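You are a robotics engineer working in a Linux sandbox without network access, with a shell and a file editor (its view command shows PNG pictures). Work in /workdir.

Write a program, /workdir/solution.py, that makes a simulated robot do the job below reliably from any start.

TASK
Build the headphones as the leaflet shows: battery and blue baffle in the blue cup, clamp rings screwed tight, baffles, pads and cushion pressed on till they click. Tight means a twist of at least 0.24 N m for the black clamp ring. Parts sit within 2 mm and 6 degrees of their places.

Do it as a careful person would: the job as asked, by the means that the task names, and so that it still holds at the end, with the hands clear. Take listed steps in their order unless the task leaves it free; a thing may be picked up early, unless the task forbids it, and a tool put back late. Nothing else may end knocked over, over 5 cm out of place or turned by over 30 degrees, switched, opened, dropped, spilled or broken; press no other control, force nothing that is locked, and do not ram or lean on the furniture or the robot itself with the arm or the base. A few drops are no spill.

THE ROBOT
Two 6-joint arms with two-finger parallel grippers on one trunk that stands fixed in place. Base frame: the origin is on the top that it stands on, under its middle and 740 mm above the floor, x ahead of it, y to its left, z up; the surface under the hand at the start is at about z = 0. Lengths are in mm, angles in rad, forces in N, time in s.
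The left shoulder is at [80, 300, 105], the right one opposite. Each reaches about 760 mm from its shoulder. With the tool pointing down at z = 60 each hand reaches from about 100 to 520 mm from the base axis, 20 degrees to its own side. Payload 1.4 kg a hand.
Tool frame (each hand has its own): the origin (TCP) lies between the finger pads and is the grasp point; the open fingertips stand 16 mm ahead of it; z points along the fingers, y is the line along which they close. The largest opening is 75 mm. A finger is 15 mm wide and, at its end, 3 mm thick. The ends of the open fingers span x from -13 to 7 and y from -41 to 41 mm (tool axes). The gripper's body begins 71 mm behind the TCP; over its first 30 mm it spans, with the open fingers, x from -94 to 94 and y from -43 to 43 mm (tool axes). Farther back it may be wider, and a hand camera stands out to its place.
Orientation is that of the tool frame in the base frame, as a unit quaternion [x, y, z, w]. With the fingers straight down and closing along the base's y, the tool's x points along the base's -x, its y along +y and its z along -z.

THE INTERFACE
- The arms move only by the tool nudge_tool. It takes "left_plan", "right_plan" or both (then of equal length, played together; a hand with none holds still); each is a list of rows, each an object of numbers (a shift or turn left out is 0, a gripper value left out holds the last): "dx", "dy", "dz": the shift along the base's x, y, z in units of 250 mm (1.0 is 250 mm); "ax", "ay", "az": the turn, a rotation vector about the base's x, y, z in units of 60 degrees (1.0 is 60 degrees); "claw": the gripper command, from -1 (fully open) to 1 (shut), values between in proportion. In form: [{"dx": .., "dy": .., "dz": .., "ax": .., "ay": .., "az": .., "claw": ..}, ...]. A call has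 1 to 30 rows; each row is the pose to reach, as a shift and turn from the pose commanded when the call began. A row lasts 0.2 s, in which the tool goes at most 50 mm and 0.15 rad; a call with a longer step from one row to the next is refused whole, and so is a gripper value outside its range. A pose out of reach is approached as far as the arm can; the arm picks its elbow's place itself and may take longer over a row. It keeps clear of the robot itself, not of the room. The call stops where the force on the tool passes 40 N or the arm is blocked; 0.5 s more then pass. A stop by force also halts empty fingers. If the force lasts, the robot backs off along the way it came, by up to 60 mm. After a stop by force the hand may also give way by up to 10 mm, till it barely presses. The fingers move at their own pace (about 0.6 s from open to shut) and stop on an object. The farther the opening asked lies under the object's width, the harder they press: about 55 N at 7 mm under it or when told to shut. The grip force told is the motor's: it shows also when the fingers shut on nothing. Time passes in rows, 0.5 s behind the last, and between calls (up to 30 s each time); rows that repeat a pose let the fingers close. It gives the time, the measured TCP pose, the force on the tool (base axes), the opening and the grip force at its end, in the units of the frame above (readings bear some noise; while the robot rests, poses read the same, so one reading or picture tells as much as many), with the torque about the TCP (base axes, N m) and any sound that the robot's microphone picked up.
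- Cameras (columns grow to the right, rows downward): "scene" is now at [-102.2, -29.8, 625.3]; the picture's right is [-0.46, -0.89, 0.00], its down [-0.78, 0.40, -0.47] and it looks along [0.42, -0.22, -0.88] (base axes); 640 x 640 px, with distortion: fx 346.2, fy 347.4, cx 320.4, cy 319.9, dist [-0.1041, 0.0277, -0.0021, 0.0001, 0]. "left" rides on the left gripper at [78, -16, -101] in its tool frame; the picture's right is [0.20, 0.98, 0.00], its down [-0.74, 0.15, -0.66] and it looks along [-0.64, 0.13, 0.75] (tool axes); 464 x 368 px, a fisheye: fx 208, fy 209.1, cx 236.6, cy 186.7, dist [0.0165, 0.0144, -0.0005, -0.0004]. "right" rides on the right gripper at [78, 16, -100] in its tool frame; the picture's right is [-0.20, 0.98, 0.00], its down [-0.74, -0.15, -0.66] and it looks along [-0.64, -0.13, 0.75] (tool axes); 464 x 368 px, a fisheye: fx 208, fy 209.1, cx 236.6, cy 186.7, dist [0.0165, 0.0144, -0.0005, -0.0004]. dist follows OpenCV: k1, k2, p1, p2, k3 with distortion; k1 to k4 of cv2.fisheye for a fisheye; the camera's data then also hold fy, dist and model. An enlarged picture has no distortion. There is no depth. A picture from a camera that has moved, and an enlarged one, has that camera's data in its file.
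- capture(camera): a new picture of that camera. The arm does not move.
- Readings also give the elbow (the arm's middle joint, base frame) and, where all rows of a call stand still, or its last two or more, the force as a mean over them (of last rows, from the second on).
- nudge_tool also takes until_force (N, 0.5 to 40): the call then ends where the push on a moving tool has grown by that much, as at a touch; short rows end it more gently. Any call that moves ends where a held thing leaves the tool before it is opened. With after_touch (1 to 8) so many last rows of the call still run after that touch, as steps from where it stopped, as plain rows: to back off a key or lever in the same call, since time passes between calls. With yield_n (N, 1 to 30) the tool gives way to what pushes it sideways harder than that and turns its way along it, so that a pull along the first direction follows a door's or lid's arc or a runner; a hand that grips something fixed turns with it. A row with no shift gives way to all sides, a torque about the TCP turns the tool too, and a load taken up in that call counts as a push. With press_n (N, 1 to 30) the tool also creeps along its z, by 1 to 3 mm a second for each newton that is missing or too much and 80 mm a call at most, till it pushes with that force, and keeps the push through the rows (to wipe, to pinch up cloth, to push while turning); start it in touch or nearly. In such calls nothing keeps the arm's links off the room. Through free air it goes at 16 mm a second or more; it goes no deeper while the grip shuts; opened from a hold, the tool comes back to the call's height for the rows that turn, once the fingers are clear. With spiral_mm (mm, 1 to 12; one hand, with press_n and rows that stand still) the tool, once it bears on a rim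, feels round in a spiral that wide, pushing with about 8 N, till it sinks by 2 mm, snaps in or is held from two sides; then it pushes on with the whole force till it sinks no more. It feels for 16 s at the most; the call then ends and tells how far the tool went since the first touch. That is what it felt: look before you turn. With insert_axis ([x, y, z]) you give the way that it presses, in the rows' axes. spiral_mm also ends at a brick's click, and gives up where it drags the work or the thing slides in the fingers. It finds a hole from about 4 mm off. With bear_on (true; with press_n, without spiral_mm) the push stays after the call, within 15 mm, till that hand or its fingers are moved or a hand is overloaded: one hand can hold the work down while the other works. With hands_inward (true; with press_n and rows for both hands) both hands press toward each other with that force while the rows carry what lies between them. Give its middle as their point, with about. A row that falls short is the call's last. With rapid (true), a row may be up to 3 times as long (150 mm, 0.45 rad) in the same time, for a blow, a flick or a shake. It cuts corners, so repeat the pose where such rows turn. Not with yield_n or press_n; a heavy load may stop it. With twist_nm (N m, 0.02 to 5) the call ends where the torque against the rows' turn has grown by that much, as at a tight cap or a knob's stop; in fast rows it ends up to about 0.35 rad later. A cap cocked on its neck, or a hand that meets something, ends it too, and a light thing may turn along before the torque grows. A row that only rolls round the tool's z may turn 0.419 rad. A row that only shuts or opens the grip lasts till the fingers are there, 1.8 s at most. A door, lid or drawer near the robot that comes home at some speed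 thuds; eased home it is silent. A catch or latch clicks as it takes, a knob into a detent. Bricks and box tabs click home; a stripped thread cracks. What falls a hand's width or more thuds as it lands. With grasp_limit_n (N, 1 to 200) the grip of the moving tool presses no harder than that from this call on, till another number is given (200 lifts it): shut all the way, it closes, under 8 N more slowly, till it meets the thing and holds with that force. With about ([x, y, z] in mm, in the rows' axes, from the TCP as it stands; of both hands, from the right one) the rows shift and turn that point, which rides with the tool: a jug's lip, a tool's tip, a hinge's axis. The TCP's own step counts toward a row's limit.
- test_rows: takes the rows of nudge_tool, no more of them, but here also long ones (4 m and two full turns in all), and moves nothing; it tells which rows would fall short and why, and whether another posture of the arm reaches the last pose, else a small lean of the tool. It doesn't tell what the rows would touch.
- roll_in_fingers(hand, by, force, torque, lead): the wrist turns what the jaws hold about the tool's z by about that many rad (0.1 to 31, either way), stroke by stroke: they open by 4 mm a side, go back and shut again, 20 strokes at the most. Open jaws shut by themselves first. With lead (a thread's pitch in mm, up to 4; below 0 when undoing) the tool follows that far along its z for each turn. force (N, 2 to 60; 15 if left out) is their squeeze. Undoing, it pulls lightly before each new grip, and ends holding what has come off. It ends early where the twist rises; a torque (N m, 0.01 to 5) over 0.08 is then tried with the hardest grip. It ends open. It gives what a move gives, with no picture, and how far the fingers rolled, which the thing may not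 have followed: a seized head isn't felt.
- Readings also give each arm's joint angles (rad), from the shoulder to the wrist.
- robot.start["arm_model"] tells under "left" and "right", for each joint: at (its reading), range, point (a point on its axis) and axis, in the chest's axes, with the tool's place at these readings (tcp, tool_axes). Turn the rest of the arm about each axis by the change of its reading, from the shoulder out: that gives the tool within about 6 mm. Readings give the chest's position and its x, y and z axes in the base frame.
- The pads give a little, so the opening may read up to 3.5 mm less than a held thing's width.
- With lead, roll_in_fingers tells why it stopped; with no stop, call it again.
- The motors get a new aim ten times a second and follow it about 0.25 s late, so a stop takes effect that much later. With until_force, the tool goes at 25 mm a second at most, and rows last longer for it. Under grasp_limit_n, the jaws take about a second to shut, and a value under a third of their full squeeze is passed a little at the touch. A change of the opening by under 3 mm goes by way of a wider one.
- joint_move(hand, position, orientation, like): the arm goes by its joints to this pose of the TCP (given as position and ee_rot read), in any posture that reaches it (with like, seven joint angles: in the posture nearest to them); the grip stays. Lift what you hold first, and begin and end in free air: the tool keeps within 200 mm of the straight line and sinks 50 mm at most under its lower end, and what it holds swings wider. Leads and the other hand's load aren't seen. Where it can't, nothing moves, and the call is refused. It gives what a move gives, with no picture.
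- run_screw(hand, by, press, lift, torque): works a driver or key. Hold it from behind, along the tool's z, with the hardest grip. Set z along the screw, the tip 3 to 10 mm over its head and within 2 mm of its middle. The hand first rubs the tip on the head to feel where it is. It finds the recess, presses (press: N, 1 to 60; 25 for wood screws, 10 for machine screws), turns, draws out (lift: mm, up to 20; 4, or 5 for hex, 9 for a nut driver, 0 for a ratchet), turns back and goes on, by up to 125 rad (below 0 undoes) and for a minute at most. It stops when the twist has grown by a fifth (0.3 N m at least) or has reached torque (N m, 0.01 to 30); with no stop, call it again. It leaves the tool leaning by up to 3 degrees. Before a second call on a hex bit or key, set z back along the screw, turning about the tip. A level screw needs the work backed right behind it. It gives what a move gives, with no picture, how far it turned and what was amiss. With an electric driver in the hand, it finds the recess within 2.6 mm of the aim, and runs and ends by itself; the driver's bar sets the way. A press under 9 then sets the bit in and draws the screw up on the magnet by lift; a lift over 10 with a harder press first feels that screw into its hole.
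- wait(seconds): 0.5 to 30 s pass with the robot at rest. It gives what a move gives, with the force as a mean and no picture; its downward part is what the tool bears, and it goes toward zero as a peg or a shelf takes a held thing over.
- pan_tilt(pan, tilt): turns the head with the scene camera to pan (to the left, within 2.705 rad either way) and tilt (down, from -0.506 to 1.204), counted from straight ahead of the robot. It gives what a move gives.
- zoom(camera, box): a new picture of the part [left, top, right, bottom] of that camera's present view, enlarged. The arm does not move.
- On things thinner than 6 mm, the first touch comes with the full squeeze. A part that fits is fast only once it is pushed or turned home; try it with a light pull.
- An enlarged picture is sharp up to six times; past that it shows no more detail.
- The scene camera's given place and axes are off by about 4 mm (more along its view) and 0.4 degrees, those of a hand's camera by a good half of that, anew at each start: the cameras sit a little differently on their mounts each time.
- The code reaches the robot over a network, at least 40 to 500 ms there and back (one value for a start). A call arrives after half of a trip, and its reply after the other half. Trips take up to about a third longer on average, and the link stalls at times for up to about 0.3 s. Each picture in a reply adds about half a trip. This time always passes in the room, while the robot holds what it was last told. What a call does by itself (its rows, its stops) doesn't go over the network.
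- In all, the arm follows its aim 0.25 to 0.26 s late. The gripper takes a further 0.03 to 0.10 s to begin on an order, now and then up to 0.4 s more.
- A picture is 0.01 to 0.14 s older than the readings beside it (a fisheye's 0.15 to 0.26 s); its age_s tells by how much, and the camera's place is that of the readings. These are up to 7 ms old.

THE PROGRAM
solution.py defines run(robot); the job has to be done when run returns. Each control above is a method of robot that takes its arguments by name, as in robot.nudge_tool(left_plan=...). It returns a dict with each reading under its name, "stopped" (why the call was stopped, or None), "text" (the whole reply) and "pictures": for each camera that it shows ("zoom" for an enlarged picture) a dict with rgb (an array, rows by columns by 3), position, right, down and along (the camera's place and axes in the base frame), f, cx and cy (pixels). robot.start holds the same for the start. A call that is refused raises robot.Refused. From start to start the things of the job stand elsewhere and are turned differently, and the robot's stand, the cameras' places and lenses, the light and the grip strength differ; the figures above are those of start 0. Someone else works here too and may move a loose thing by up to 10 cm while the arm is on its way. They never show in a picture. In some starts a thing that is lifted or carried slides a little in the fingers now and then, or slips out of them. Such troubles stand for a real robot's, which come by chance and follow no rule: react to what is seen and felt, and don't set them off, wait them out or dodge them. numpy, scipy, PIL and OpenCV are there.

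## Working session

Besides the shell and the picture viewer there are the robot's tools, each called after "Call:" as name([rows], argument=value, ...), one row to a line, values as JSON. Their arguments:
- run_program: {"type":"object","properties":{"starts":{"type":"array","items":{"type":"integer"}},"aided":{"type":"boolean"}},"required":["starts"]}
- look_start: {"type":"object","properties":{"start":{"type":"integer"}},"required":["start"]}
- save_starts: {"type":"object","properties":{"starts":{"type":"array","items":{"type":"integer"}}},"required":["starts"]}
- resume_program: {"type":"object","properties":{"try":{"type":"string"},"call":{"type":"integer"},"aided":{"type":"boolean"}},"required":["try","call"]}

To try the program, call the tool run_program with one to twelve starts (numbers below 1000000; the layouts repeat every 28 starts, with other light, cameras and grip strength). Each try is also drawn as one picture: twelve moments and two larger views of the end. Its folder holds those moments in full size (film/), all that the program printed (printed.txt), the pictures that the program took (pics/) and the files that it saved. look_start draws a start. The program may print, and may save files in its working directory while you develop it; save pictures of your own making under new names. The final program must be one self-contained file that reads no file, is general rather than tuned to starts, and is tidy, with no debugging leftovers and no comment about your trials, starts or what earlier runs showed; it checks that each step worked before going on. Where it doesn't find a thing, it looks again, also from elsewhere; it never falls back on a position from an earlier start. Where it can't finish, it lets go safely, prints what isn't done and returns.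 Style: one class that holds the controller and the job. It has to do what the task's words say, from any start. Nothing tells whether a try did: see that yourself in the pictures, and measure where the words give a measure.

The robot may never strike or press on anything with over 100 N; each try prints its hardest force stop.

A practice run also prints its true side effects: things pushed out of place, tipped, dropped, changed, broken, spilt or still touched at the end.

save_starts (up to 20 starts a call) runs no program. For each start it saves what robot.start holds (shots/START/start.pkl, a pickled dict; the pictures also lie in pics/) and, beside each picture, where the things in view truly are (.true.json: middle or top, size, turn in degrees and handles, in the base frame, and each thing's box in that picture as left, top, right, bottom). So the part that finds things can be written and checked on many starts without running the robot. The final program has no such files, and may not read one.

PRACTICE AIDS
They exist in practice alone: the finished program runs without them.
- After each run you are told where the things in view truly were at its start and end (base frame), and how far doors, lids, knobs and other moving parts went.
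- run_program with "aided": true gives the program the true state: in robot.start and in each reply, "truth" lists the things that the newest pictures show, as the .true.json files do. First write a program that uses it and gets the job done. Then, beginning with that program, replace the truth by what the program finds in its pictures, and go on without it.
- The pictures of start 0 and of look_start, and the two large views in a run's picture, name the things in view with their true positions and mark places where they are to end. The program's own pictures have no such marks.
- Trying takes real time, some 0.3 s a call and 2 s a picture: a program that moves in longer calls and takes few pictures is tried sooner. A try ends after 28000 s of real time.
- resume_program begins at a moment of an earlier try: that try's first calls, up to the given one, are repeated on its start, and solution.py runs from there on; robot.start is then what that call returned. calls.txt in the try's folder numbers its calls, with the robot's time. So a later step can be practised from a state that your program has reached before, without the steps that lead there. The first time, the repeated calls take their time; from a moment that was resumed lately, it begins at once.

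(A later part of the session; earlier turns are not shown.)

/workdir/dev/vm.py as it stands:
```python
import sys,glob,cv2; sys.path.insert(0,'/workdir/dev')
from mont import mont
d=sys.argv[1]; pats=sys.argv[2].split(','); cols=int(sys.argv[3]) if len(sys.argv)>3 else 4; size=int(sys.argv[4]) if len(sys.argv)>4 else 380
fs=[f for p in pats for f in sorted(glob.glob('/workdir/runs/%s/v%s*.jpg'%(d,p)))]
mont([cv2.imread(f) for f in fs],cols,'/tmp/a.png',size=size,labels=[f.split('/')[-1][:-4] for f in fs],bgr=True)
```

Call:
run_program(starts=[145,149,153,164,155,158,162,163,165,167,166,141], aided=true)

```text
start 145: the program ran to its end; ended at 1445 s after 708 calls; force stops 0; side effects: none; picture: runs/043_start145/film.png
truly, at the start (base frame, mm): radio module middle [257.0, -15.0, 17.0], turned 45.0 degrees; felt disc middle [29.0, 566.0, 4.0], turned 98.0 degrees; gold driver middle [129.0, 210.0, 13.0], turned 119.0 degrees; steel grille middle [258.0, 503.0, 19.0], turned -90.0 degrees; felt disc middle [276.0, -182.0, 16.0], turned -21.0 degrees; gold driver middle [369.0, -124.0, 20.0], turned -27.0 degrees; steel grille middle [258.0, -73.0, 19.0], turned -90.0 degrees; blue baffle middle [268.0, 403.0, 18.0], turned -90.0 degrees; black clamp ring middle [208.0, 608.0, 20.0], turned -124.0 degrees; brown ear pad middle [384.0, 405.0, 27.0], turned -90.0 degrees; red baffle middle [-11.0, 142.0, 6.0], turned 109.0 degrees; black clamp ring middle [498.0, -159.0, 8.0], turned -29.0 degrees; brown ear pad middle [384.0, 25.0, 27.0], turned -90.0 degrees; headband cushion middle [492.0, -94.0, 17.0], turned 149.0 degrees; grey work board middle [300.0, 215.0, 16.0], turned -90.0 degrees; headphone frame middle [308.0, 215.0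, 28.0], turned -90.0 degrees
truly, at the end (base frame, mm): steel grille middle [236.0, 147.0, 49.0], turned 7.0 degrees; black clamp ring middle [236.0, 279.0, 47.0], turned 143.0 degrees; brown ear pad middle [236.0, 279.0, 53.0], turned -61.0 degrees; black clamp ring middle [236.0, 147.0, 47.0], turned -30.0 degrees; brown ear pad middle [236.0, 147.0, 53.0], turned -14.0 degrees; headband cushion middle [410.0, 213.0, 28.0], turned -89.0 degrees; headphone frame middle [306.0, 213.0, 28.0], turned -90.0 degrees; grey work board middle [300.0, 215.0, 16.0], turned -90.0 degrees
The headphones are built.

start 149: the program ran to its end; ended at 1212 s after 741 calls; force stops 0; side effects: none; picture: runs/043_start149/film.png
truly, at the start (base frame, mm): pouch battery middle [228.0, 315.0, 17.0], turned -86.0 degrees; radio module middle [214.0, 142.0, 17.0], turned -92.0 degrees; felt disc middle [178.0, 214.0, 12.0], turned -78.0 degrees; gold driver middle [249.0, 522.0, 20.0], turned 23.0 degrees; steel grille middle [308.0, 453.0, 19.0], turned -90.0 degrees; felt disc middle [138.0, 12.0, 4.0], turned -168.0 degrees; gold driver middle [179.0, -138.0, 13.0], turned -166.0 degrees; steel grille middle [308.0, -123.0, 19.0], turned -90.0 degrees; blue baffle middle [63.0, 447.0, 6.0], turned -45.0 degrees; black clamp ring middle [335.0, 338.0, 20.0], turned 93.0 degrees; brown ear pad middle [419.0, 468.0, 27.0], turned -103.0 degrees; red baffle middle [318.0, -23.0, 18.0], turned -90.0 degrees; black clamp ring middle [400.0, -151.0, 20.0], turned -76.0 degrees; brown ear pad middle [434.0, -25.0, 27.0], turned -90.0 degrees; headband cushion middle [468.0, -212.0, 28.0], turned 88.0 degrees; headphone frame middle [358.0, 165.0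, 28.0], turned -90.0 degrees
truly, at the end (base frame, mm): gold driver middle [287.0, 231.0, 43.0], turned -154.0 degrees; steel grille middle [287.0, 231.0, 49.0], turned 104.0 degrees; steel grille middle [287.0, 99.0, 49.0], turned -133.0 degrees; black clamp ring middle [287.0, 231.0, 47.0], turned -55.0 degrees; brown ear pad middle [287.0, 231.0, 53.0], turned -103.0 degrees; black clamp ring middle [287.0, 99.0, 47.0], turned -129.0 degrees; brown ear pad middle [287.0, 99.0, 53.0], turned -1.0 degrees; headband cushion middle [461.0, 166.0, 28.0], turned -89.0 degrees; headphone frame middle [357.0, 165.0, 28.0], turned -90.0 degrees
The headphones are built.

start 153: the program ran to its end; ended at 376 s after 145 calls; force stops 0; side effects: none; picture: runs/043_start153/film.png
truly, at the start (base frame, mm): pouch battery middle [228.0, 215.0, 17.0], turned -86.0 degrees; radio module middle [140.0, 129.0, 5.0], turned -147.0 degrees; felt disc middle [419.0, 453.0, 16.0], turned 153.0 degrees; steel grille middle [308.0, 353.0, 19.0], turned -90.0 degrees; felt disc middle [276.0, -128.0, 16.0], turned 148.0 degrees; gold driver middle [168.0, 32.0, 8.0], turned -15.0 degrees; steel grille middle [308.0, -223.0, 19.0], turned -90.0 degrees; blue baffle middle [318.0, 253.0, 18.0], turned -90.0 degrees; black clamp ring middle [158.0, 208.0, 8.0], turned 53.0 degrees; brown ear pad middle [434.0, 255.0, 27.0], turned -90.0 degrees; red baffle middle [596.0, -258.0, 6.0], turned -63.0 degrees; black clamp ring middle [174.0, -131.0, 15.0], turned 45.0 degrees; brown ear pad middle [434.0, -125.0, 27.0], turned -90.0 degrees; headband cushion middle [441.0, -294.0, 28.0], turned -100.0 degrees; headphone frame middle [358.0, 65.0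, 28.0], turned -90.0 degrees; grey work board middle [350.0, 65.0, 16.0], turned -90.0 degrees
truly, at the end (base frame, mm): pouch battery middle [228.0, 215.0, 17.0], turned -86.0 degrees; radio module middle [140.0, 129.0, 5.0], turned -147.0 degrees; felt disc middle [419.0, 453.0, 16.0], turned 153.0 degrees; steel grille middle [308.0, 353.0, 19.0], turned -90.0 degrees; felt disc middle [276.0, -128.0, 16.0], turned 148.0 degrees; gold driver middle [168.0, 32.0, 8.0], turned -15.0 degrees; steel grille middle [308.0, -223.0, 19.0], turned -90.0 degrees; blue baffle middle [318.0, 253.0, 18.0], turned -90.0 degrees; black clamp ring middle [158.0, 208.0, 8.0], turned 53.0 degrees; brown ear pad middle [434.0, 255.0, 27.0], turned -90.0 degrees; red baffle middle [596.0, -258.0, 6.0], turned -63.0 degrees; black clamp ring middle [174.0, -131.0, 15.0], turned 45.0 degrees; brown ear pad middle [434.0, -125.0, 27.0], turned -90.0 degrees; headband cushion middle [441.0, -294.0, 28.0], turned -100.0 degrees; headphone frame middle [358.0, 65.0, 28.0], turned -90.0 degrees; grey work board middle [350.0, 65.0, 16.0], turned -90.0 degrees

start 164: the program ran to its end; ended at 1281 s after 723 calls; force stops 0; side effects: none; picture: runs/043_start164/film.png
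truly, at the start (base frame, mm): pouch battery middle [228.0, 215.0, 17.0], turned -86.0 degrees; radio module middle [308.0, -106.0, 17.0], turned -53.0 degrees; gold driver middle [278.0, 419.0, 20.0], turned -66.0 degrees; steel grille middle [308.0, 353.0, 19.0], turned -90.0 degrees; felt disc middle [6.0, -148.0, 4.0], turned 17.0 degrees; gold driver middle [540.0, -197.0, 8.0], turned 30.0 degrees; steel grille middle [308.0, -223.0, 19.0], turned -90.0 degrees; blue baffle middle [130.0, 177.0, 6.0], turned 164.0 degrees; black clamp ring middle [454.0, 398.0, 20.0], turned -41.0 degrees; brown ear pad middle [434.0, 255.0, 27.0], turned -90.0 degrees; red baffle middle [176.0, 52.0, 14.0], turned 178.0 degrees; black clamp ring middle [140.0, -121.0, 8.0], turned 69.0 degrees; brown ear pad middle [367.0, -346.0, 25.0], turned 143.0 degrees; headband cushion middle [226.0, -322.0, 28.0], turned -66.0 degrees; headphone frame middle [358.0, 65.0, 28.0], turned -90.0 degrees; grey work board middle [350.0, 65.0, 16.0], turned -90.0 degrees
truly, at the end (base frame, mm): brown ear pad middle [286.0, 130.0, 53.0], turned -146.0 degrees; black clamp ring middle [290.0, -2.0, 47.0], turned 47.0 degrees; brown ear pad middle [290.0, -2.0, 53.0], turned 160.0 degrees; headband cushion middle [462.0, 69.0, 28.0], turned -88.0 degrees; headphone frame middle [358.0, 66.0, 28.0], turned -88.0 degrees
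The headphones are built.

start 155: the program ran to its end; ended at 1235 s after 664 calls; force stops 0; side effects: none; picture: runs/043_start155/film.png
truly, at the start (base frame, mm): pouch battery middle [228.0, 115.0, 17.0], turned -86.0 degrees; radio module middle [344.0, -382.0, 17.0], turned 106.0 degrees; felt disc middle [217.0, 223.0, 16.0], turned -156.0 degrees; gold driver middle [459.0, 256.0, 20.0], turned 173.0 degrees; steel grille middle [308.0, 253.0, 19.0], turned -90.0 degrees; felt disc middle [157.0, -69.0, 4.0], turned -90.0 degrees; gold driver middle [260.0, -448.0, 12.0], turned 58.0 degrees; steel grille middle [308.0, -323.0, 19.0], turned -90.0 degrees; blue baffle middle [223.0, 359.0, 18.0], turned 3.0 degrees; black clamp ring middle [170.0, 60.0, 15.0], turned -179.0 degrees; brown ear pad middle [419.0, 352.0, 27.0], turned 103.0 degrees; red baffle middle [318.0, -223.0, 18.0], turned -90.0 degrees; black clamp ring middle [145.0, -195.0, 8.0], turned 156.0 degrees; brown ear pad middle [555.0, -325.0, 21.0], turned -110.0 degrees; headband cushion middle [495.0, -430.0, 28.0], turned -158.0 degrees; headphone frame middle [358.0, -35.0, 28.0], turned -90.0 degrees
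truly, at the end (base frame, mm): gold driver middle [287.0, 29.0, 43.0], turned 84.0 degrees; steel grille middle [287.0, 29.0, 49.0], turned -121.0 degrees; gold driver middle [290.0, -102.0, 43.0], turned -139.0 degrees; steel grille middle [290.0, -102.0, 49.0], turned -20.0 degrees; blue baffle middle [287.0, 30.0, 40.0], turned -143.0 degrees; black clamp ring middle [287.0, 30.0, 47.0], turned 156.0 degrees; brown ear pad middle [287.0, 30.0, 53.0], turned 60.0 degrees; red baffle middle [289.0, -102.0, 40.0], turned -119.0 degrees; black clamp ring middle [289.0, -102.0, 47.0], turned 100.0 degrees; brown ear pad middle [289.0, -102.0, 53.0], turned -47.0 degrees; headband cushion middle [462.0, -33.0, 28.0], turned -89.0 degrees; headphone frame middle [358.0, -35.0, 28.0], turned -89.0 degrees; grey work board middle [350.0, -35.0, 16.0], turned -90.0 degrees
The headphones are built.

start 158: the program ran to its end; ended at 1340 s after 764 calls; force stops 0; side effects: none; picture: runs/043_start158/film.png
truly, at the start (base frame, mm): pouch battery middle [228.0, -85.0, 17.0], turned -86.0 degrees; radio module middle [116.0, -111.0, 5.0], turned 56.0 degrees; felt disc middle [178.0, -229.0, 12.0], turned -105.0 degrees; gold driver middle [276.0, 149.0, 20.0], turned 146.0 degrees; steel grille middle [308.0, 53.0, 19.0], turned -90.0 degrees; felt disc middle [436.0, -515.0, 16.0], turned 24.0 degrees; gold driver middle [134.0, -491.0, 8.0], turned 161.0 degrees; steel grille middle [308.0, -523.0, 19.0], turned -90.0 degrees; blue baffle middle [138.0, -9.0, 6.0], turned 54.0 degrees; black clamp ring middle [360.0, 147.0, 20.0], turned 139.0 degrees; brown ear pad middle [434.0, -45.0, 27.0], turned -90.0 degrees; red baffle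 middle [238.0, -634.0, 18.0], turned 163.0 degrees; black clamp ring middle [437.0, -607.0, 20.0], turned 82.0 degrees; brown ear pad middle [427.0, -412.0, 27.0], turned -1.0 degrees; headband cushion middle [499.0, -598.0, 28.0], turned 94.0 degrees; headphone frame middle [358.0, -235.0, 28.0], turned -90.0 degrees
truly, at the end (base frame, mm): steel grille middle [287.0, -170.0, 49.0], turned -93.0 degrees; blue baffle middle [287.0, -171.0, 40.0], turned 11.0 degrees; black clamp ring middle [287.0, -171.0, 47.0], turned -157.0 degrees; brown ear pad middle [287.0, -171.0, 53.0], turned -31.0 degrees; red baffle middle [287.0, -303.0, 40.0], turned -166.0 degrees; black clamp ring middle [287.0, -303.0, 47.0], turned 55.0 degrees; brown ear pad middle [287.0, -303.0, 53.0], turned 12.0 degrees; headband cushion middle [461.0, -237.0, 28.0], turned -90.0 degrees; headphone frame middle [357.0, -237.0, 28.0], turned -90.0 degrees; grey work board middle [350.0, -235.0, 16.0], turned -90.0 degrees
The headphones are built.

start 162: the program ran to its end; ended at 1151 s after 720 calls; force stops 0; side effects: none; picture: runs/043_start162/film.png
truly, at the start (base frame, mm): pouch battery middle [228.0, 215.0, 17.0], turned -86.0 degrees; radio module middle [177.0, 201.0, 11.0], turned -80.0 degrees; felt disc middle [389.0, 431.0, 16.0], turned 74.0 degrees; gold driver middle [176.0, 382.0, 11.0], turned 135.0 degrees; steel grille middle [308.0, 353.0, 19.0], turned -90.0 degrees; felt disc middle [94.0, -51.0, 4.0], turned 176.0 degrees; gold driver middle [327.0, -141.0, 20.0], turned -38.0 degrees; steel grille middle [308.0, -223.0, 19.0], turned -90.0 degrees; blue baffle middle [156.0, 73.0, 12.0], turned 3.0 degrees; black clamp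 ring middle [292.0, 275.0, 20.0], turned -161.0 degrees; brown ear pad middle [414.0, 261.0, 27.0], turned -122.0 degrees; red baffle middle [255.0, -323.0, 18.0], turned -170.0 degrees; black clamp ring middle [486.0, -315.0, 20.0], turned 159.0 degrees; brown ear pad middle [451.0, -124.0, 27.0], turned 73.0 degrees; headband cushion middle [368.0, -326.0, 28.0], turned -40.0 degrees; headphone frame middle [358.0, 65.0, 28.0], turned -90.0 degrees
truly, at the end (base frame, mm): black clamp ring middle [286.0, 130.0, 47.0], turned 56.0 degrees; brown ear pad middle [286.0, 130.0, 53.0], turned -121.0 degrees; black clamp ring middle [289.0, -2.0, 47.0], turned 130.0 degrees; brown ear pad middle [289.0, -2.0, 53.0], turned 91.0 degrees; headband cushion middle [462.0, 68.0, 28.0], turned -88.0 degrees; headphone frame middle [358.0, 66.0, 28.0], turned -89.0 degrees
The headphones are built.

start 163: the program ran to its end; ended at 1122 s after 635 calls; force stops 0; side effects: none; picture: runs/043_start163/film.png
truly, at the start (base frame, mm): pouch battery middle [228.0, 115.0, 17.0], turned -86.0 degrees; radio module middle [175.0, -174.0, 11.0], turned -29.0 degrees; felt disc middle [383.0, 324.0, 16.0], turned -176.0 degrees; gold driver middle [162.0, 146.0, 8.0], turned 21.0 degrees; steel grille middle [308.0, 253.0, 19.0], turned -90.0 degrees; felt disc middle [193.0, -380.0, 16.0], turned -56.0 degrees; gold driver middle [202.0, -58.0, 20.0], turned 149.0 degrees; steel grille middle [308.0, -323.0, 19.0], turned -90.0 degrees; blue baffle middle [255.0, 345.0, 18.0], turned 118.0 degrees; black clamp ring middle [162.0, 232.0, 8.0], turned 14.0 degrees; brown ear pad middle [434.0, 155.0, 27.0], turned -90.0 degrees; red baffle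 middle [318.0, -223.0, 18.0], turned -90.0 degrees; black clamp ring middle [345.0, -407.0, 20.0], turned -9.0 degrees; brown ear pad middle [434.0, -225.0, 27.0], turned -90.0 degrees; headband cushion middle [482.0, -420.0, 28.0], turned 144.0 degrees; headphone frame middle [358.0, -35.0, 28.0], turned -90.0 degrees
truly, at the end (base frame, mm): gold driver middle [287.0, 31.0, 43.0], turned 14.0 degrees; steel grille middle [287.0, 31.0, 49.0], turned -130.0 degrees; gold driver middle [288.0, -101.0, 43.0], turned 49.0 degrees; steel grille middle [289.0, -100.0, 49.0], turned -86.0 degrees; blue baffle middle [287.0, 31.0, 40.0], turned 37.0 degrees; black clamp ring middle [287.0, 31.0, 47.0], turned -38.0 degrees; brown ear pad middle [287.0, 31.0, 53.0], turned -118.0 degrees; red baffle middle [288.0, -101.0, 40.0], turned -94.0 degrees; black clamp ring middle [288.0, -101.0, 47.0], turned -13.0 degrees; brown ear pad middle [288.0, -101.0, 53.0], turned -75.0 degrees; headband cushion middle [461.0, -33.0, 28.0], turned -90.0 degrees; headphone frame middle [357.0, -34.0, 28.0], turned -89.0 degrees
The headphones are built.

start 165: the program ran to its end; ended at 1614 s after 776 calls; force stops 0; side effects: none; picture: runs/043_start165/film.png
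truly, at the start (base frame, mm): pouch battery middle [228.0, 315.0, 17.0], turned -86.0 degrees; radio module middle [143.0, 38.0, 5.0], turned 129.0 degrees; felt disc middle [100.0, 153.0, 4.0], turned -40.0 degrees; gold driver middle [204.0, 518.0, 20.0], turned 28.0 degrees; steel grille middle [308.0, 453.0, 19.0], turned -90.0 degrees; felt disc middle [378.0, -253.0, 10.0], turned -71.0 degrees; gold driver middle [461.0, -151.0, 20.0], turned -109.0 degrees; steel grille middle [308.0, -123.0, 19.0], turned -90.0 degrees; blue baffle middle [318.0, 353.0, 18.0], turned -90.0 degrees; black clamp ring middle [427.0, 452.0, 20.0], turned 120.0 degrees; brown ear pad middle [434.0, 355.0, 27.0], turned -90.0 degrees; red baffle middle [87.0, -126.0, 6.0], turned 142.0 degrees; black clamp ring middle [249.0, -214.0, 20.0], turned -77.0 degrees; brown ear pad middle [431.0, -9.0, 27.0], turned -91.0 degrees; headband cushion middle [569.0, -123.0, 16.0], turned 11.0 degrees; headphone frame middle [358.0, 165.0, 28.0], turned -90.0 degrees
truly, at the end (base frame, mm): steel grille middle [287.0, 230.0, 49.0], turned -168.0 degrees; steel grille middle [291.0, 97.0, 49.0], turned -117.0 degrees; black clamp ring middle [287.0, 230.0, 47.0], turned -72.0 degrees; brown ear pad middle [287.0, 230.0, 53.0], turned -161.0 degrees; black clamp ring middle [291.0, 98.0, 47.0], turned -81.0 degrees; brown ear pad middle [291.0, 98.0, 53.0], turned -58.0 degrees; headband cushion middle [463.0, 169.0, 28.0], turned -88.0 degrees; headphone frame middle [359.0, 166.0, 28.0], turned -88.0 degrees
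The headphones are built.

start 167: the program ran to its end; ended at 1231 s after 714 calls; force stops 0; side effects: none; picture: runs/043_start167/film.png
truly, at the start (base frame, mm): pouch battery middle [228.0, 315.0, 17.0], turned -86.0 degrees; radio module middle [284.0, -49.0, 17.0], turned -52.0 degrees; felt disc middle [299.0, 562.0, 16.0], turned 75.0 degrees; gold driver middle [199.0, 213.0, 20.0], turned -138.0 degrees; steel grille middle [308.0, 453.0, 19.0], turned -90.0 degrees; felt disc middle [425.0, -111.0, 16.0], turned -94.0 degrees; gold driver middle [164.0, -187.0, 8.0], turned 100.0 degrees; steel grille middle [308.0, -123.0, 19.0], turned -90.0 degrees; blue baffle middle [318.0, 353.0, 18.0], turned -90.0 degrees; black clamp ring middle [419.0, 490.0, 20.0], turned -102.0 degrees; brown ear pad middle [434.0, 355.0, 27.0], turned -90.0 degrees; red baffle middle [97.0, 162.0, 6.0], turned 81.0 degrees; black clamp ring middle [159.0, -60.0, 8.0], turned -60.0 degrees; brown ear pad middle [434.0, -25.0, 27.0], turned -90.0 degrees; headband cushion middle [513.0, -244.0, 18.0], turned 35.0 degrees; headphone frame middle [358.0, 165.0, 28.0], turned -90.0 degrees
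truly, at the end (base frame, mm): gold driver middle [286.0, 229.0, 43.0], turned 165.0 degrees; steel grille middle [286.0, 229.0, 49.0], turned 162.0 degrees; steel grille middle [288.0, 97.0, 49.0], turned 144.0 degrees; black clamp ring middle [287.0, 229.0, 47.0], turned 49.0 degrees; brown ear pad middle [287.0, 229.0, 53.0], turned -162.0 degrees; black clamp ring middle [288.0, 97.0, 47.0], turned 70.0 degrees; brown ear pad middle [288.0, 97.0, 53.0], turned -60.0 degrees; headband cushion middle [461.0, 165.0, 28.0], turned -89.0 degrees; headphone frame middle [357.0, 164.0, 28.0], turned -89.0 degrees
The headphones are built.

start 166: the program ran to its end; ended at 1370 s after 776 calls; force stops 0; side effects: none; picture: runs/043_start166/film.png
truly, at the start (base frame, mm): pouch battery middle [228.0, 315.0, 17.0], turned -86.0 degrees; radio module middle [234.0, -56.0, 17.0], turned -123.0 degrees; felt disc middle [284.0, 538.0, 16.0], turned 35.0 degrees; gold driver middle [136.0, 442.0, 8.0], turned 49.0 degrees; steel grille middle [308.0, 453.0, 19.0], turned -90.0 degrees; felt disc middle [61.0, -116.0, 4.0], turned -57.0 degrees; gold driver middle [354.0, -228.0, 20.0], turned -65.0 degrees; steel grille middle [308.0, -123.0, 19.0], turned -90.0 degrees; blue baffle middle [308.0, 333.0, 18.0], turned 90.0 degrees; black clamp ring middle [180.0, 542.0, 16.0], turned -36.0 degrees; brown ear pad middle [435.0, 461.0, 27.0], turned 99.0 degrees; red baffle middle [242.0, -227.0, 18.0], turned -138.0 degrees; black clamp ring middle [165.0, -49.0, 14.0], turned 169.0 degrees; brown ear pad middle [137.0, 47.0, 15.0], turned -7.0 degrees; headband cushion middle [514.0, -245.0, 17.0], turned -128.0 degrees; headphone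 frame middle [358.0, 165.0, 28.0], turned -90.0 degrees
truly, at the end (base frame, mm): gold driver middle [287.0, 231.0, 43.0], turned 18.0 degrees; steel grille middle [287.0, 231.0, 49.0], turned -175.0 degrees; gold driver middle [288.0, 99.0, 43.0], turned -156.0 degrees; steel grille middle [288.0, 99.0, 49.0], turned 159.0 degrees; black clamp ring middle [287.0, 231.0, 47.0], turned -98.0 degrees; brown ear pad middle [287.0, 231.0, 53.0], turned 99.0 degrees; black clamp ring middle [288.0, 99.0, 47.0], turned 91.0 degrees; brown ear pad middle [288.0, 99.0, 53.0], turned 24.0 degrees; headband cushion middle [461.0, 166.0, 28.0], turned -89.0 degrees; headphone frame middle [357.0, 165.0, 28.0], turned -90.0 degrees
The headphones are built.

start 141: the program ran to its end; ended at 1572 s after 766 calls; force stops 0; side effects: none; picture: runs/043_start141/film.png
truly, at the start (base frame, mm): pouch battery middle [178.0, 215.0, 17.0], turned -86.0 degrees; radio module middle [154.0, -13.0, 17.0], turned 163.0 degrees; felt disc middle [126.0, 67.0, 11.0], turned 17.0 degrees; gold driver middle [162.0, 457.0, 20.0], turned 62.0 degrees; steel grille middle [258.0, 353.0, 19.0], turned -90.0 degrees; felt disc middle [352.0, -332.0, 16.0], turned -66.0 degrees; gold driver middle [261.0, -323.0, 20.0], turned 28.0 degrees; steel grille middle [258.0, -223.0, 19.0], turned -90.0 degrees; blue baffle middle [268.0, 253.0, 18.0], turned -90.0 degrees; black clamp ring middle [357.0, 455.0, 20.0], turned 118.0 degrees; brown ear pad middle [409.0, 319.0, 27.0], turned 91.0 degrees; red baffle middle [141.0, -127.0, 18.0], turned 145.0 degrees; black clamp ring middle [506.0, -283.0, 8.0], turned 28.0 degrees; brown ear pad middle [384.0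, -125.0, 27.0], turned -90.0 degrees; headband cushion middle [392.0, -253.0, 28.0], turned 30.0 degrees; grey work board middle [300.0, 65.0, 16.0], turned -90.0 degrees
truly, at the end (base frame, mm): black clamp ring middle [237.0, 130.0, 47.0], turned -67.0 degrees; brown ear pad middle [237.0, 130.0, 53.0], turned 34.0 degrees; black clamp ring middle [239.0, -2.0, 47.0], turned 68.0 degrees; brown ear pad middle [239.0, -2.0, 53.0], turned -55.0 degrees; headband cushion middle [412.0, 67.0, 28.0], turned -89.0 degrees; headphone frame middle [308.0, 65.0, 28.0], turned -89.0 degrees; grey work board middle [300.0, 65.0, 16.0], turned -90.0 degrees
The headphones are built.
```

```bash
cd /workdir; cp -r src old/src_043; cut -c1-260 runs/043_start153/log.txt | head -90
```

```text
[0 0] STEP prepare cpu 1
[5 3] frame [355.1   60.26] 0.35 0.91
[12 13] frame [356.61  60.  ] 0.30 0.89
[15 20] fingers left True [ 2.24 -1.03 -3.17] 0.83
[16 20]  fix W blue True 0.87 374 [2.4 2.6 2.2] 2.9 F [ 0.  0. -0.]
[17 20]  fix c blue True 0.96 344 [-0.1 -0.4 -0.9] 0.2 F [ 0.1  0.  -0.1]
[20 26] fingers left True [-0.09  0.06  0.11] 0.97
[21 26]  fix W red True 0.88 498 [-0.7  0.9  0.3] 0.5 F [ 0.1  0.  -0. ]
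[22 26]  fix c red True 0.94 324 [ 0.  -0.4 -0.9] 0.1 F [ 0.1  0.  -0.1]
[24 32] fingers left True [0. 0. 0.] 0.97
[25 32]  fix W blue True 0.87 488 [-1.2 -0.7  0.1] 0.2 F [ 0.1  0.  -0.2]
[26 32]  fix c blue True 0.95 328 [-0.4 -0.3 -0.8] 0.2 F [ 0.1  0.  -0.2]
[32 47] fingers right True [ 4.78  2.57 -0.86] 0.69
[33 47]  fix W red False 0.57 252 [0. 0. 0.] 0.0 F [ 0.1  0.  -0.2]
[36 57] fingers right True [0. 0. 0.] 0.69
[37 57]  fix W blue False 0.59 309 [0. 0. 0.] 0.0 F [ 0.1  0.  -0.2]
[40 70] fingers right True [-0.03  0.01  0.14] 0.91
[41 70]  fix W red True 0.67 366 [-3.3 -0.7  1. ] 1.7 F [ 0.2  0.1 -0.2]
[42 70]  fix c red True 0.89 300 [ 0.6  0.3 -1.9] 0.2 F [ 0.2  0.1 -0.2]
[44 84] fingers right True [0. 0. 0.] 0.91
[45 84]  fix W blue True 0.64 333 [-0.1 -2.  -0.4] 0.5 F [ 0.2  0.1 -0.2]
[46 84]  fix c blue True 0.92 262 [ 0.4 -0.2 -1.6] 0.3 F [ 0.2  0.1 -0.1]
[48 98] fingers right True [0. 0. 0.] 0.91
[49 98]  fix W red False 0.58 326 [0. 0. 0.] 0.0 F [ 0.2  0.1 -0.1]
[49 98] SETBACK the right hand does not make out the cups []
[51 106] fingers right True [0. 0. 0.] 0.91
[52 106]  fix W red False 0.56 247 [0. 0. 0.] 0.0 F [ 0.2  0.1 -0.1]
[54 113] fingers right True [0. 0. 0.] 0.91
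[55 113]  fix W blue False 0.59 304 [0. 0. 0.] 0.0 F [ 0.2  0.1 -0.1]
[57 124] fingers right True [0. 0. 0.] 0.91
[58 124]  fix W red False 0.59 327 [0. 0. 0.] 0.0 F [ 0.2  0.1 -0.1]
[60 131] fingers right True [0. 0. 0.] 0.91
[61 131]  fix W blue True 0.61 318 [ 1.3 -1.9  0.2] 0.2 F [ 0.2  0.2 -0.1]
[62 131]  fix c blue True 0.89 257 [ 0.6  0.5 -1.1] 0.2 F [ 0.2  0.2 -0.1]
[64 143] fingers right True [0. 0. 0.] 0.91
[65 143]  fix W red False 0.57 321 [0. 0. 0.] 0.0 F [ 0.2  0.2 -0.1]
[65 143] SETBACK the right hand does not make out the cups []
[67 151] fingers right True [0. 0. 0.] 0.91
[68 151]  fix W red False 0.57 259 [0. 0. 0.] 0.0 F [ 0.2  0.2 -0.1]
[70 158] fingers right True [0. 0. 0.] 0.91
[71 158]  fix W blue False 0.58 298 [0. 0. 0.] 0.0 F [ 0.2  0.2 -0.1]
[73 168] fingers right True [0. 0. 0.] 0.91
[74 168]  fix W red False 0.57 317 [0. 0. 0.] 0.0 F [ 0.2  0.2 -0.1]
[76 176] fingers right True [0. 0. 0.] 0.91
[77 176]  fix W blue True 0.61 318 [ 0.6 -1.4  0.6] 0.1 F [ 0.2  0.2 -0.1]
[78 176]  fix c blue True 0.89 258 [ 0.7  0.2 -1.1] 0.2 F [ 0.2  0.2 -0.1]
[80 188] fingers right True [0. 0. 0.] 0.91
[81 188]  fix W red False 0.58 322 [0. 0. 0.] 0.0 F [ 0.2  0.2 -0.1]
[81 188] SETBACK the right hand does not make out the cups []
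[83 195] fingers right True [0. 0. 0.] 0.91
[84 195]  fix W red False 0.55 248 [0. 0. 0.] 0.0 F [ 0.2  0.2 -0.1]
[86 201] fingers right True [0. 0. 0.] 0.91
[87 201]  fix W blue False 0.59 302 [0. 0. 0.] 0.0 F [ 0.2  0.2 -0.1]
[89 212] fingers right True [0. 0. 0.] 0.91
[90 212]  fix W red False 0.59 326 [0. 0. 0.] 0.0 F [ 0.2  0.2 -0.1]
[92 221] fingers right True [0. 0. 0.] 0.91
[93 221]  fix W blue True 0.63 327 [ 0.2 -1.   0.6] 0.1 F [ 0.2  0.2 -0. ]
[94 221]  fix c blue True 0.90 260 [ 0.7  0.5 -1.2] 0.2 F [ 0.2  0.2 -0. ]
[96 234] fingers right True [0. 0. 0.] 0.91
[97 234]  fix W red False 0.58 324 [0. 0. 0.] 0.0 F [ 0.2  0.2 -0. ]
[97 234] SETBACK the right hand does not make out the cups []
[99 242] fingers right True [0. 0. 0.] 0.91
[100 242]  fix W red False 0.57 255 [0. 0. 0.] 0.0 F [ 0.2  0.2 -0. ]
[102 249] fingers right True [0. 0. 0.] 0.91
[103 249]  fix W blue False 0.59 304 [0. 0. 0.] 0.0 F [ 0.2  0.2 -0. ]
[105 260] fingers right True [0. 0. 0.] 0.91
[106 260]  fix W red False 0.60 331 [0. 0. 0.] 0.0 F [ 0.2  0.2 -0. ]
[108 269] fingers right True [0. 0. 0.] 0.91
[109 269]  fix W blue True 0.60 314 [ 0.2 -0.8  0.8] 0.1 F [ 0.2  0.2 -0. ]
[110 269]  fix c blue True 0.90 260 [ 0.6  0.4 -1. ] 0.1 F [ 0.2  0.2 -0. ]
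[112 281] fingers right True [0. 0. 0.] 0.91
[113 281]  fix W red False 0.58 322 [0. 0. 0.] 0.0 F [ 0.2  0.2 -0. ]
[113 281] SETBACK the right hand does not make out the cups []
[115 289] fingers right True [0. 0. 0.] 0.91
[116 289]  fix W red False 0.52 238 [0. 0. 0.] 0.0 F [ 0.2  0.2 -0. ]
[118 297] fingers right True [0. 0. 0.] 0.91
[119 297]  fix W blue False 0.58 302 [0. 0. 0.] 0.0 F [ 0.2  0.2 -0. ]
[121 307] fingers right True [0. 0. 0.] 0.91
[122 307]  fix W red False 0.58 323 [0. 0. 0.] 0.0 F [ 0.2  0.2 -0. ]
[124 315] fingers right True [0. 0. 0.] 0.91
[125 315]  fix W blue True 0.60 315 [ 0.2 -1.   0.8] 0.1 F [ 0.2  0.2 -0. ]
[126 315]  fix c blue True 0.91 262 [ 0.5  0.4 -1. ] 0.1 F [ 0.2  0.2 -0. ]
[128 326] fingers right True [0. 0. 0.] 0.91
[129 326]  fix W red False 0.57 321 [0. 0. 0.] 0.0 F [ 0.2  0.2 -0. ]
[129 326] SETBACK the right hand does not make out the cups []
[131 334] fingers right True [0. 0. 0.] 0.91
[132 334]  fix W red False 0.53 240 [0. 0. 0.] 0.0 F [ 0.2  0.2 -0. ]
[134 340] fingers right True [0. 0. 0.] 0.91
[135 340]  fix W blue False 0.59 305 [0. 0. 0.] 0.0 F [ 0.2  0.2 -0. ]
[137 351] fingers right True [0. 0. 0.] 0.91
```

```bash
cd /workdir; for d in runs/043_*; do echo == $d; grep -E "SETBACK|BUG|SLID|EXAMINE [a-z ]* False|survey|pop" $d/log.txt | cut -c1-200; done 2>&1 | grep -v "^$" | head -150
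```

```text
== runs/043_start141
[67 152] survey 10 views; missing {'module': 1} []
[130 281] survey 11 views; missing {} []
[155 335]  SLID [ 0.1  0.2 -0.5 -0.8  1.6 -0.2]
[157 338]  SLID [-0.  -0.1 -0.  -0.2  0.1 -0.1]
[722 1483]  SLID [ 2.8 -0.2 -1.1  0.6 -0.7 -1.8]
== runs/043_start145
[55 129] survey 8 views; missing {} []
[132 268]  SLID [ 0.5  0.  -0.7  0.  -0.   0. ]
[244 506]  SLID [-0.5 -0.   1.2 -0.1  0.6 -0.1]
[274 571]  SLID [-0.3 -0.1  0.8  0.5  0.9  0.3]
[296 606]  SLID [-0.2 -0.1  0.  -0.4 -0.8 -0. ]
[473 969]   ! nudge_tool stopped in row 7 (left hand): the torque grew by the amount asked; the commanded pose is now the measured one {'heard': 'pop'}
[510 1035]   ! nudge_tool None {'heard': 'pop'}
[659 1337]  SLID [ 0.3 -0.1 -0.7  0.2 -0.3  0.1]
[699 1423]   ! nudge_tool None {'heard': 'pop'}
== runs/043_start149
[53 79] survey 7 views; missing {} [('blue baffle', 1.36)]
[125 221]  SLID [-0.3 -0.1  0.5  0.   0.7 -0. ]
[276 460]  SLID [-0.3 -0.1  0.6 -0.1  0.3 -0. ]
[697 1138]  SLID [ 3.3 -0.5  2.  -0.9  1.9 -1.6]
== runs/043_start153
[49 98] SETBACK the right hand does not make out the cups []
[65 143] SETBACK the right hand does not make out the cups []
[81 188] SETBACK the right hand does not make out the cups []
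[97 234] SETBACK the right hand does not make out the cups []
[113 281] SETBACK the right hand does not make out the cups []
[129 326] SETBACK the right hand does not make out the cups []
[144 368] SETBACK the right hand does not make out the cups []
== runs/043_start155
[54 76] survey 7 views; missing {} []
[115 207] SETBACK the felt is not where it was ['approach', 'approach', 'see']
[248 452]  SLID [-0.3 -0.2  0.5  0.7  0.5  0.3]
[505 913]   ! nudge_tool None {'heard': 'pop'}
== runs/043_start158
[74 156] survey 12 views; missing {'module': 1} []
[131 245] survey 11 views; missing {} [('module', 1.16)]
[139 259] SETBACK the module is not where it was ['approach', 'approach', 'see']
[184 355] survey 14 views; missing {} []
[377 647]  SLID [-0.2 -0.1  0.8  0.2  0.6  0.1]
[467 799]   ! nudge_tool None {'heard': 'pop'}
[557 956] SETBACK no way for the arm to get there ['insert', 'bring']
[698 1207]  SLID [-0.1  0.1 -0.1 -0.2 -0.3  0. ]
== runs/043_start162
[54 78] survey 7 views; missing {} []
[95 164]  SLID [-0.6 -0.   0.7  0.7 -2.7  0. ]
[146 230]  SLID [ 0.5 -0.  -0.9 -0.4 -0.2  0. ]
[173 276]  SLID [ 0.2 -0.1 -0.5  0.1 -0.4  0. ]
[183 293] EXAMINE felt False 0.80 [-0.2 -0.6  1.3  0.3  0.8 -0. ] [([288.0, 131.0, 28.0], 0)]
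[332 500]  SLID [ 0.5 -0.2 -0.8  0.6 -0.   0. ]
[405 608]   ! nudge_tool None {'heard': 'pop'}
[495 767]   ! nudge_tool None {'heard': 'pop'}
== runs/043_start163
[53 74] survey 7 views; missing {} []
[368 638]   ! nudge_tool None {'heard': 'pop'}
== runs/043_start164
[52 76] survey 7 views; missing {} [('felt', 1.23)]
[148 290] SETBACK the left arm stopped short: out of reach ['approach', 'approach', 'travel', 'follow', 'follow']
[512 902]   ! nudge_tool None {'heard': 'pop'}
[657 1151]   ! nudge_tool None {'heard': 'pop'}
[658 1152]   ! nudge_tool None {'heard': 'snap, pop'}
== runs/043_start165
[75 160] survey 12 views; missing {'module': 1} []
[135 284] survey 12 views; missing {} []
[649 1306]  SLID [-0.3 -0.2 -0.1  0.4 -0.4  0.1]
[664 1344] SETBACK the cushion is not where it was ['grasp', 'see']
[677 1362] survey 7 views; missing {} []
[684 1399] SETBACK the cushion is not where it was ['grasp', 'see']
[697 1416] survey 7 views; missing {} []
[704 1453] SETBACK the cushion is not where it was ['grasp', 'see']
[717 1472] survey 7 views; missing {} []
[767 1592]   ! nudge_tool None {'heard': 'pop'}
== runs/043_start166
[55 121] survey 8 views; missing {} []
[266 460]  SLID [-0.4 -0.3  0.6  0.7  0.   0.1]
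[350 581]  SLID [ 0.7 -0.   0.2  2.1 -0.9  0.4]
[357 602]  SLID [-0.7 -0.3  0.4 -1.   0.8 -0.2]
[691 1189]  SLID [ 0.1 -0.5 -0.3  1.   0.2  0.3]
[757 1334]  SLID [ 0.6  0.1 -0.8 -1.4  0.2  0.3]
== runs/043_start167
[51 76] survey 7 views; missing {} [('red baffle', 1.39)]
[150 258]  SLID [ 0.2 -0.2 -0.8  0.2 -1.   0. ]
[203 343]  SLID [-0.1  0.  -0.1 -0.  -1.  -0. ]
[286 500]  SLID [ 0.  -0.  -0.2 -0.  -0.7  0. ]
[309 526]  SLID [ 0.3 -0.1 -0.6  0.3 -0.1  0. ]
[370 633]   ! nudge_tool None {'heard': 'pop'}
```

```bash
cd /workdir; cat src/30_vision.py; python3 dev/vm.py 043_start153 016,033,037,042 2 700
```

```text
# ---------------------------------------------------------------- vision

RAY = np.array([.4, .8, 1.3, 2, 3, 4.5, 6.5, 9, 12, 15, 18, 21, 25, 29, 34, 40, 48, 58, 70])
RAY = np.r_[-RAY[::-1], 0, RAY]
HOPS = np.random.default_rng(0).normal(size=(4, 12, 6))
FIRM = 6                                                    # the colour step, per pixel, of an edge that counts in full


def camera_pose(lens):
    return axes_pose(lens['position'], [lens[axis] for axis in ('right', 'down', 'along')])


def project(view, points):
    """Pixels of world points in a view."""
    x, y, z = np.moveaxis(carry(inv(view.pose), points), -1, 0)
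    lens = view.lens
    if lens.get('model') == 'fisheye':
        r = np.hypot(x, y) + 1e-9
        angle = np.arctan2(r, z)
        gain = angle * np.polyval([*lens['dist'][::-1], 1], angle ** 2) / r
        x, y = x * gain, y * gain
    else:
        x, y = x / np.maximum(z, 1), y / np.maximum(z, 1)
    if lens.get('model') == 'radial':
        k1, k2, p1, p2, k3 = lens['dist']
        r2 = np.minimum(x * x + y * y, 2.5)
        gain = np.polyval([k3, k2, k1, 1], r2)
        x, y = x * gain + 2 * p1 * x * y + p2 * (r2 + 2 * x * x), y * gain + p1 * (r2 + 2 * y * y) + 2 * p2 * x * y
    return np.stack([lens['f'] * x + lens['cx'], lens.get('fy', lens['f']) * y + lens['cy']], -1)


def sample(image, pixels):
    flat = pixels.astype(np.float32).reshape(-1, pixels.shape[-2], 2)
    values = cv2.remap(image, flat[..., 0], flat[..., 1], cv2.INTER_LINEAR, borderMode=cv2.BORDER_REPLICATE)
    return values.reshape(pixels.shape[:-1] + image.shape[2:])


def in_frame(view, pixels, margin=3):
    return ((pixels > margin) & (pixels < np.array(view.rgb.shape[1::-1]) - 1 - margin)).all(-1)


def blocker(model, T):
    return lambda points: distances(model, carry(inv(T), points)).min(0) - .5


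def unblocked(view, points):
    """Which world points none of the view's blockers (signed distance functions) hides."""
    toward = unit(view.pose[:3, 3] - points)
    rays = points[:, None] + toward[:, None] * np.r_[1.5:60:2.5, 60:120:5, 120:250:8][:, None]
    free = np.ones(len(points), bool)
    for gaps in view.blockers:
        free &= gaps(rays).min(1) > .4
    return free


def legible(view, model, T):
    """Outline rows along both sides of the strokes on a shape, as wide as they look, if the view can show them."""
    camera = carry(inv(T), view.pose[:3, 3])
    pixel = norm(camera) / view.lens['f']
    rows = model.label[:None if pixel < .42 and camera[2] > norm(camera) / 3 else 0].copy()
    rows[:, :3] += np.cross([0, 0, 1], rows[:, 3:6]) * np.hypot(.2, pixel)
    return rows


def outline(view, model, T, most=400, fine=False):
    """The edges of a shape at pose T that show: rows of (point, tangent, colour step across the edge)."""
    edges = model.edges[in_frame(view, project(view, carry(T, model.edges[:, :3])), -50)]
    edges = edges[np.linspace(0, len(edges) - 1, min(len(edges), 2 * most)).astype(int)]
    core, tangent, face1, face2, rho = np.split(edges, [3, 6, 9, 12], axis=1)
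    sight = unit(core - carry(inv(T), view.pose[:3, 3]))
    side = unit(np.cross(tangent, sight))
    flip = np.where(dot(side, face1 + face2) < 0, -1, 1)[:, None]
    side, tangent = side * flip, tangent * flip
    keep = (rho[:, 0] == 0) | (np.minimum(dot(side, face1), dot(side, face2)) > -.02)
    point, tangent, side, sight = (core + rho * side)[keep], tangent[keep], side[keep], sight[keep]
    rays = (point[:, None] + side[:, None] * np.array([[-.5], [.06], [.5]]))[:, :, None]
    gaps = distances(model, rays + sight[:, None, None] * RAY[:, None])
    inside = gaps.min(0) < 0
    first, hit = inside.argmax(-1), inside.any(-1)
    tint = model.tints[np.take_along_axis(gaps.argmin(0), first[..., None], -1)[..., 0]] * hit[..., None]
    rows = np.c_[point, tangent, unit(tint[:, 0] - tint[:, 2])][~hit[:, 1] | (RAY[first[:, 1]] > -.7)]
    letters = legible(view, model, T)
    if fine and len(letters):               # then the edges without a tint of their own can be done without
        rows = np.vstack([rows[rows[:, 6:].any(1)], letters])
    world = carry(T, rows[:, :3])
    return rows[in_frame(view, project(view, world)) & unblocked(view, world)]


def edge_pixels(view, rows, T):
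    """Pixels of outline rows, and the unit normals there that point away from the solid."""
    pixels = project(view, carry(T, rows[:, :3]))
    along = unit(project(view, carry(T, rows[:, :3] + .1 * rows[:, 3:6])) - pixels)
    return pixels, np.c_[along[:, 1], -along[:, 0]]


def contrast(step, expected):
    """How strongly a colour step agrees with the expected one (any step counts where none is expected)."""
    return np.where(expected.any(-1), dot(step, expected), norm(step, axis=-1) * .58)


def find_edges(view, rows, T, reach):
    """The best edge within reach pixels of each outline point: its pixel, its normal and its strength."""
    pixels, normal = edge_pixels(view, rows, T)
    offsets = np.arange(-reach - 1.5, reach + 1.51, .5)
    colours = sample(view.rgb, pixels[:, None] + offsets[:, None] * normal[:, None])
    strength = contrast(colours[:, :-2] - colours[:, 2:], rows[:, None, 6:9])
    before, here, after = strength[:, :-2], strength[:, 1:-1], strength[:, 2:]
    offsets = offsets[2:-2]
    peaks = np.maximum(here, 0) * ((here >= before) & (here >= after))
    best = np.arange(len(rows)), (np.sqrt(peaks) * np.exp(-(offsets / reach) ** 2 / 2)).argmax(1)
    bend = np.minimum(before[best] - 2 * here[best] + after[best], -1e-6)
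    offset = offsets[best[1]] + .5 * np.clip(.5 * (before[best] - after[best]) / bend, -1, 1)
    return pixels + offset[:, None] * normal, normal, peaks[best]


def fit(view, model, start, prior, reaches=(8, 5, 3, 2, 1.5), mean=None, most=400):
    """Refines the pose of a shape (or an outline) on a view.  prior is the covariance of its twist about mean."""
    mean = start if mean is None else mean
    x, weight = twist(inv(mean) @ start), inv(prior)
    nudges = np.diag([.01] * 3 + [1e-4] * 3)
    for turn, reach in enumerate(reaches):
        T = mean @ pose(x[:3], x[3:])
        if turn % 2 == 0:
            rows = outline(view, model, T, most, reach < 4) if isinstance(model, Record) else model
        if len(rows) < 12:
            return Record(pose=start, score=0., count=0, info=np.zeros((6, 6)))
        found, normal, strength = find_edges(view, rows, T, reach)
        ok = strength > 1.5
        trials = np.array([carry(mean @ pose(y[:3], y[3:]), rows[ok, :3]) for y in [x, *(x + nudges)]])
        misses = dot(project(view, trials) - found[ok], normal[ok])
        miss, slope = misses[0], (misses[1:] - misses[0]).T / np.diag(nudges)
        for width in reach, reach / 2, reach / 4, reach / 4:
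            trust = 1 / (1 + (miss / max(width, .4)) ** 2) / max(width, 1) ** 2
            info = slope.T @ (slope * trust[:, None])
            step = -np.linalg.solve(info + weight, slope.T @ (trust * miss) + weight @ x)
            x, miss = x + step, miss + slope @ step
    count = np.minimum(strength[ok] / FIRM, 1) @ (abs(miss) < .8)
    return Record(pose=mean @ pose(x[:3], x[3:]), score=count / len(rows), count=count, info=info)


def slide(view, model, T, reach):
    """The pose, shifted across the line of sight by up to reach mm, at which the outline meets most edges, and how
    well it does there."""
    rows = outline(view, model, T, 110) if isinstance(model, Record) else model
    if len(rows) < 12:
        return T, 0.
    middle = carry(T, rows[:, :3].mean(0))
    sight = unit(middle - view.pose[:3, 3])
    across = view.pose[:3, :2].T - np.outer(view.pose[:3, :2].T @ sight, sight)
    slope = (project(view, middle + across) - project(view, middle)).T
    reach = reach * norm(slope, axis=0).mean()
    stride = max(1, round(reach / 20))
    if stride not in view.softened:
        view.softened[stride] = cv2.GaussianBlur(view.rgb, (0, 0), stride)
    pixels, normal = edge_pixels(view, rows, T)
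    steps = np.arange(-reach, reach + .1, stride)
    shifts = np.stack(np.meshgrid(steps, steps), -1).reshape(-1, 1, 2)
    inner, outer = (sample(view.softened[stride], pixels + shifts + side * normal) for side in (-stride, stride))
    merit = np.clip(contrast(inner - outer, rows[:, 6:9]) / 8, -1, 1).mean(1)
    return pose(np.linalg.solve(slope, shifts[merit.argmax(), 0]) @ across) @ T, merit.max()


def locate(view, kind, guesses, reach, sigmas, enough=0.):
    """Fits a part to a view, from the likeliest of some guesses at its pose, each good to reach mm and to sigmas.
    A fit that doesn't score enough may have caught on wrong edges, and is tried again from nearby."""
    prior = spread(*sigmas[:5], sigmas[5] if kind.symmetry < ROUND else 1e-4)
    guesses = [T for T in guesses if kind.symmetry < ROUND or unit(view.pose[:3, 3] - T[:3, 3]) @ T[:3, 2] > .3] or guesses
    starts = sorted((slide(view, kind.model, T, reach) for T in guesses), key=lambda start: -start[1])
    fits = [(fit(view, kind.model, T, prior, reaches, most=150), T)
            for T, _ in starts[:4 + len(starts) // 15] for reaches in ((10, 7, 5, 3, 2, 1.5), (4, 3, 2, 1.5))]
    best, T = max(fits, key=lambda entry: entry[0].score)
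    for hop in HOPS[0] * np.sqrt(np.diag(prior)):
        if best.score < enough:
            start = slide(view, kind.model, best.pose @ pose(hop[:3], hop[3:]), reach)[0]
            other = fit(view, kind.model, start, prior, (16, 10, 7, 5, 3, 2, 1.5), mean=T, most=150)
            best = other if other.score > best.score + .02 else best
    letters = legible(view, kind.model, best.pose)
    if len(letters):                        # they are sharp, but have to be met closely
        prior, sight = 4 * prior, unit(T[:3, 3] - view.pose[:3, 3])
        for rough, depth in product((T, best.pose), (0, -3, 3)):
            start = slide(view, letters, pose(depth * sight) @ rough, 3)[0]
            best = max(best, fit(view, kind.model, start, prior, (3.9, 3, 2, 1.5), mean=T), key=lambda found: found.score)
    return fit(view, kind.model, best.pose, prior, (3, 2, 1.5), mean=T)


def favour(view, kind, found, T, sigmas):
    """The fit of a part that keeps within sigmas of a pose to be expected, unless the fit found is clearly better."""
    bound = fit(view, kind.model, T, spread(*sigmas), (6, 4, 3, 2, 1.5))
    return bound if bound.score > found.score - .1 else found


def levelled(kind, T):
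    """The pose of a part turned about its middle till it lies flat."""
    return pose(carry(T, kind.middle)) @ yaw(np.arctan2(T[1, 0] - T[0, 1], T[0, 0] + T[1, 1])) @ pose(-kind.middle)


def on_board(board, points):
    return (abs(carry(inv(board), points)[..., :2] - GROUND.solids[0].box[:2].mean(1))
            < np.diff(GROUND.solids[0].box[:2])[:, 0] / 2).all(-1)


def likely_spots(view, kind, points, board=None):
    """Points, the best first, whose colour against that round them is a part's; with how much it is, up to 1."""
    angles = np.arange(12) * pi / 6
    inner, outer = (points[:, None] + radius * np.c_[np.cos(angles), np.sin(angles), 0 * angles]
                    for radius in (kind.girth, kind.radius * 1.1 + 6))
    expected = kind.colour if board is None else kind.colour - TABLE * ~on_board(board, outer)[..., None]
    step = np.log(sample(view.rgb, project(view, inner)) + 12) - np.log(sample(view.rgb, project(view, outer)) + 12)
    miss, whole = (norm(v - .8 * v.mean(-1, keepdims=True), axis=-1) for v in (step - expected, expected))
    likeness = np.sort(1 - miss / (whole + .03), axis=1)[:, 3:].mean(1)
    while len(points) and likeness.max() > .45:
        near = norm(points - points[likeness.argmax()], axis=1) < kind.radius * 1.5
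        yield points[near & (likeness > .8 * likeness.max())].mean(0), likeness.max()
        likeness[near] = 0
```

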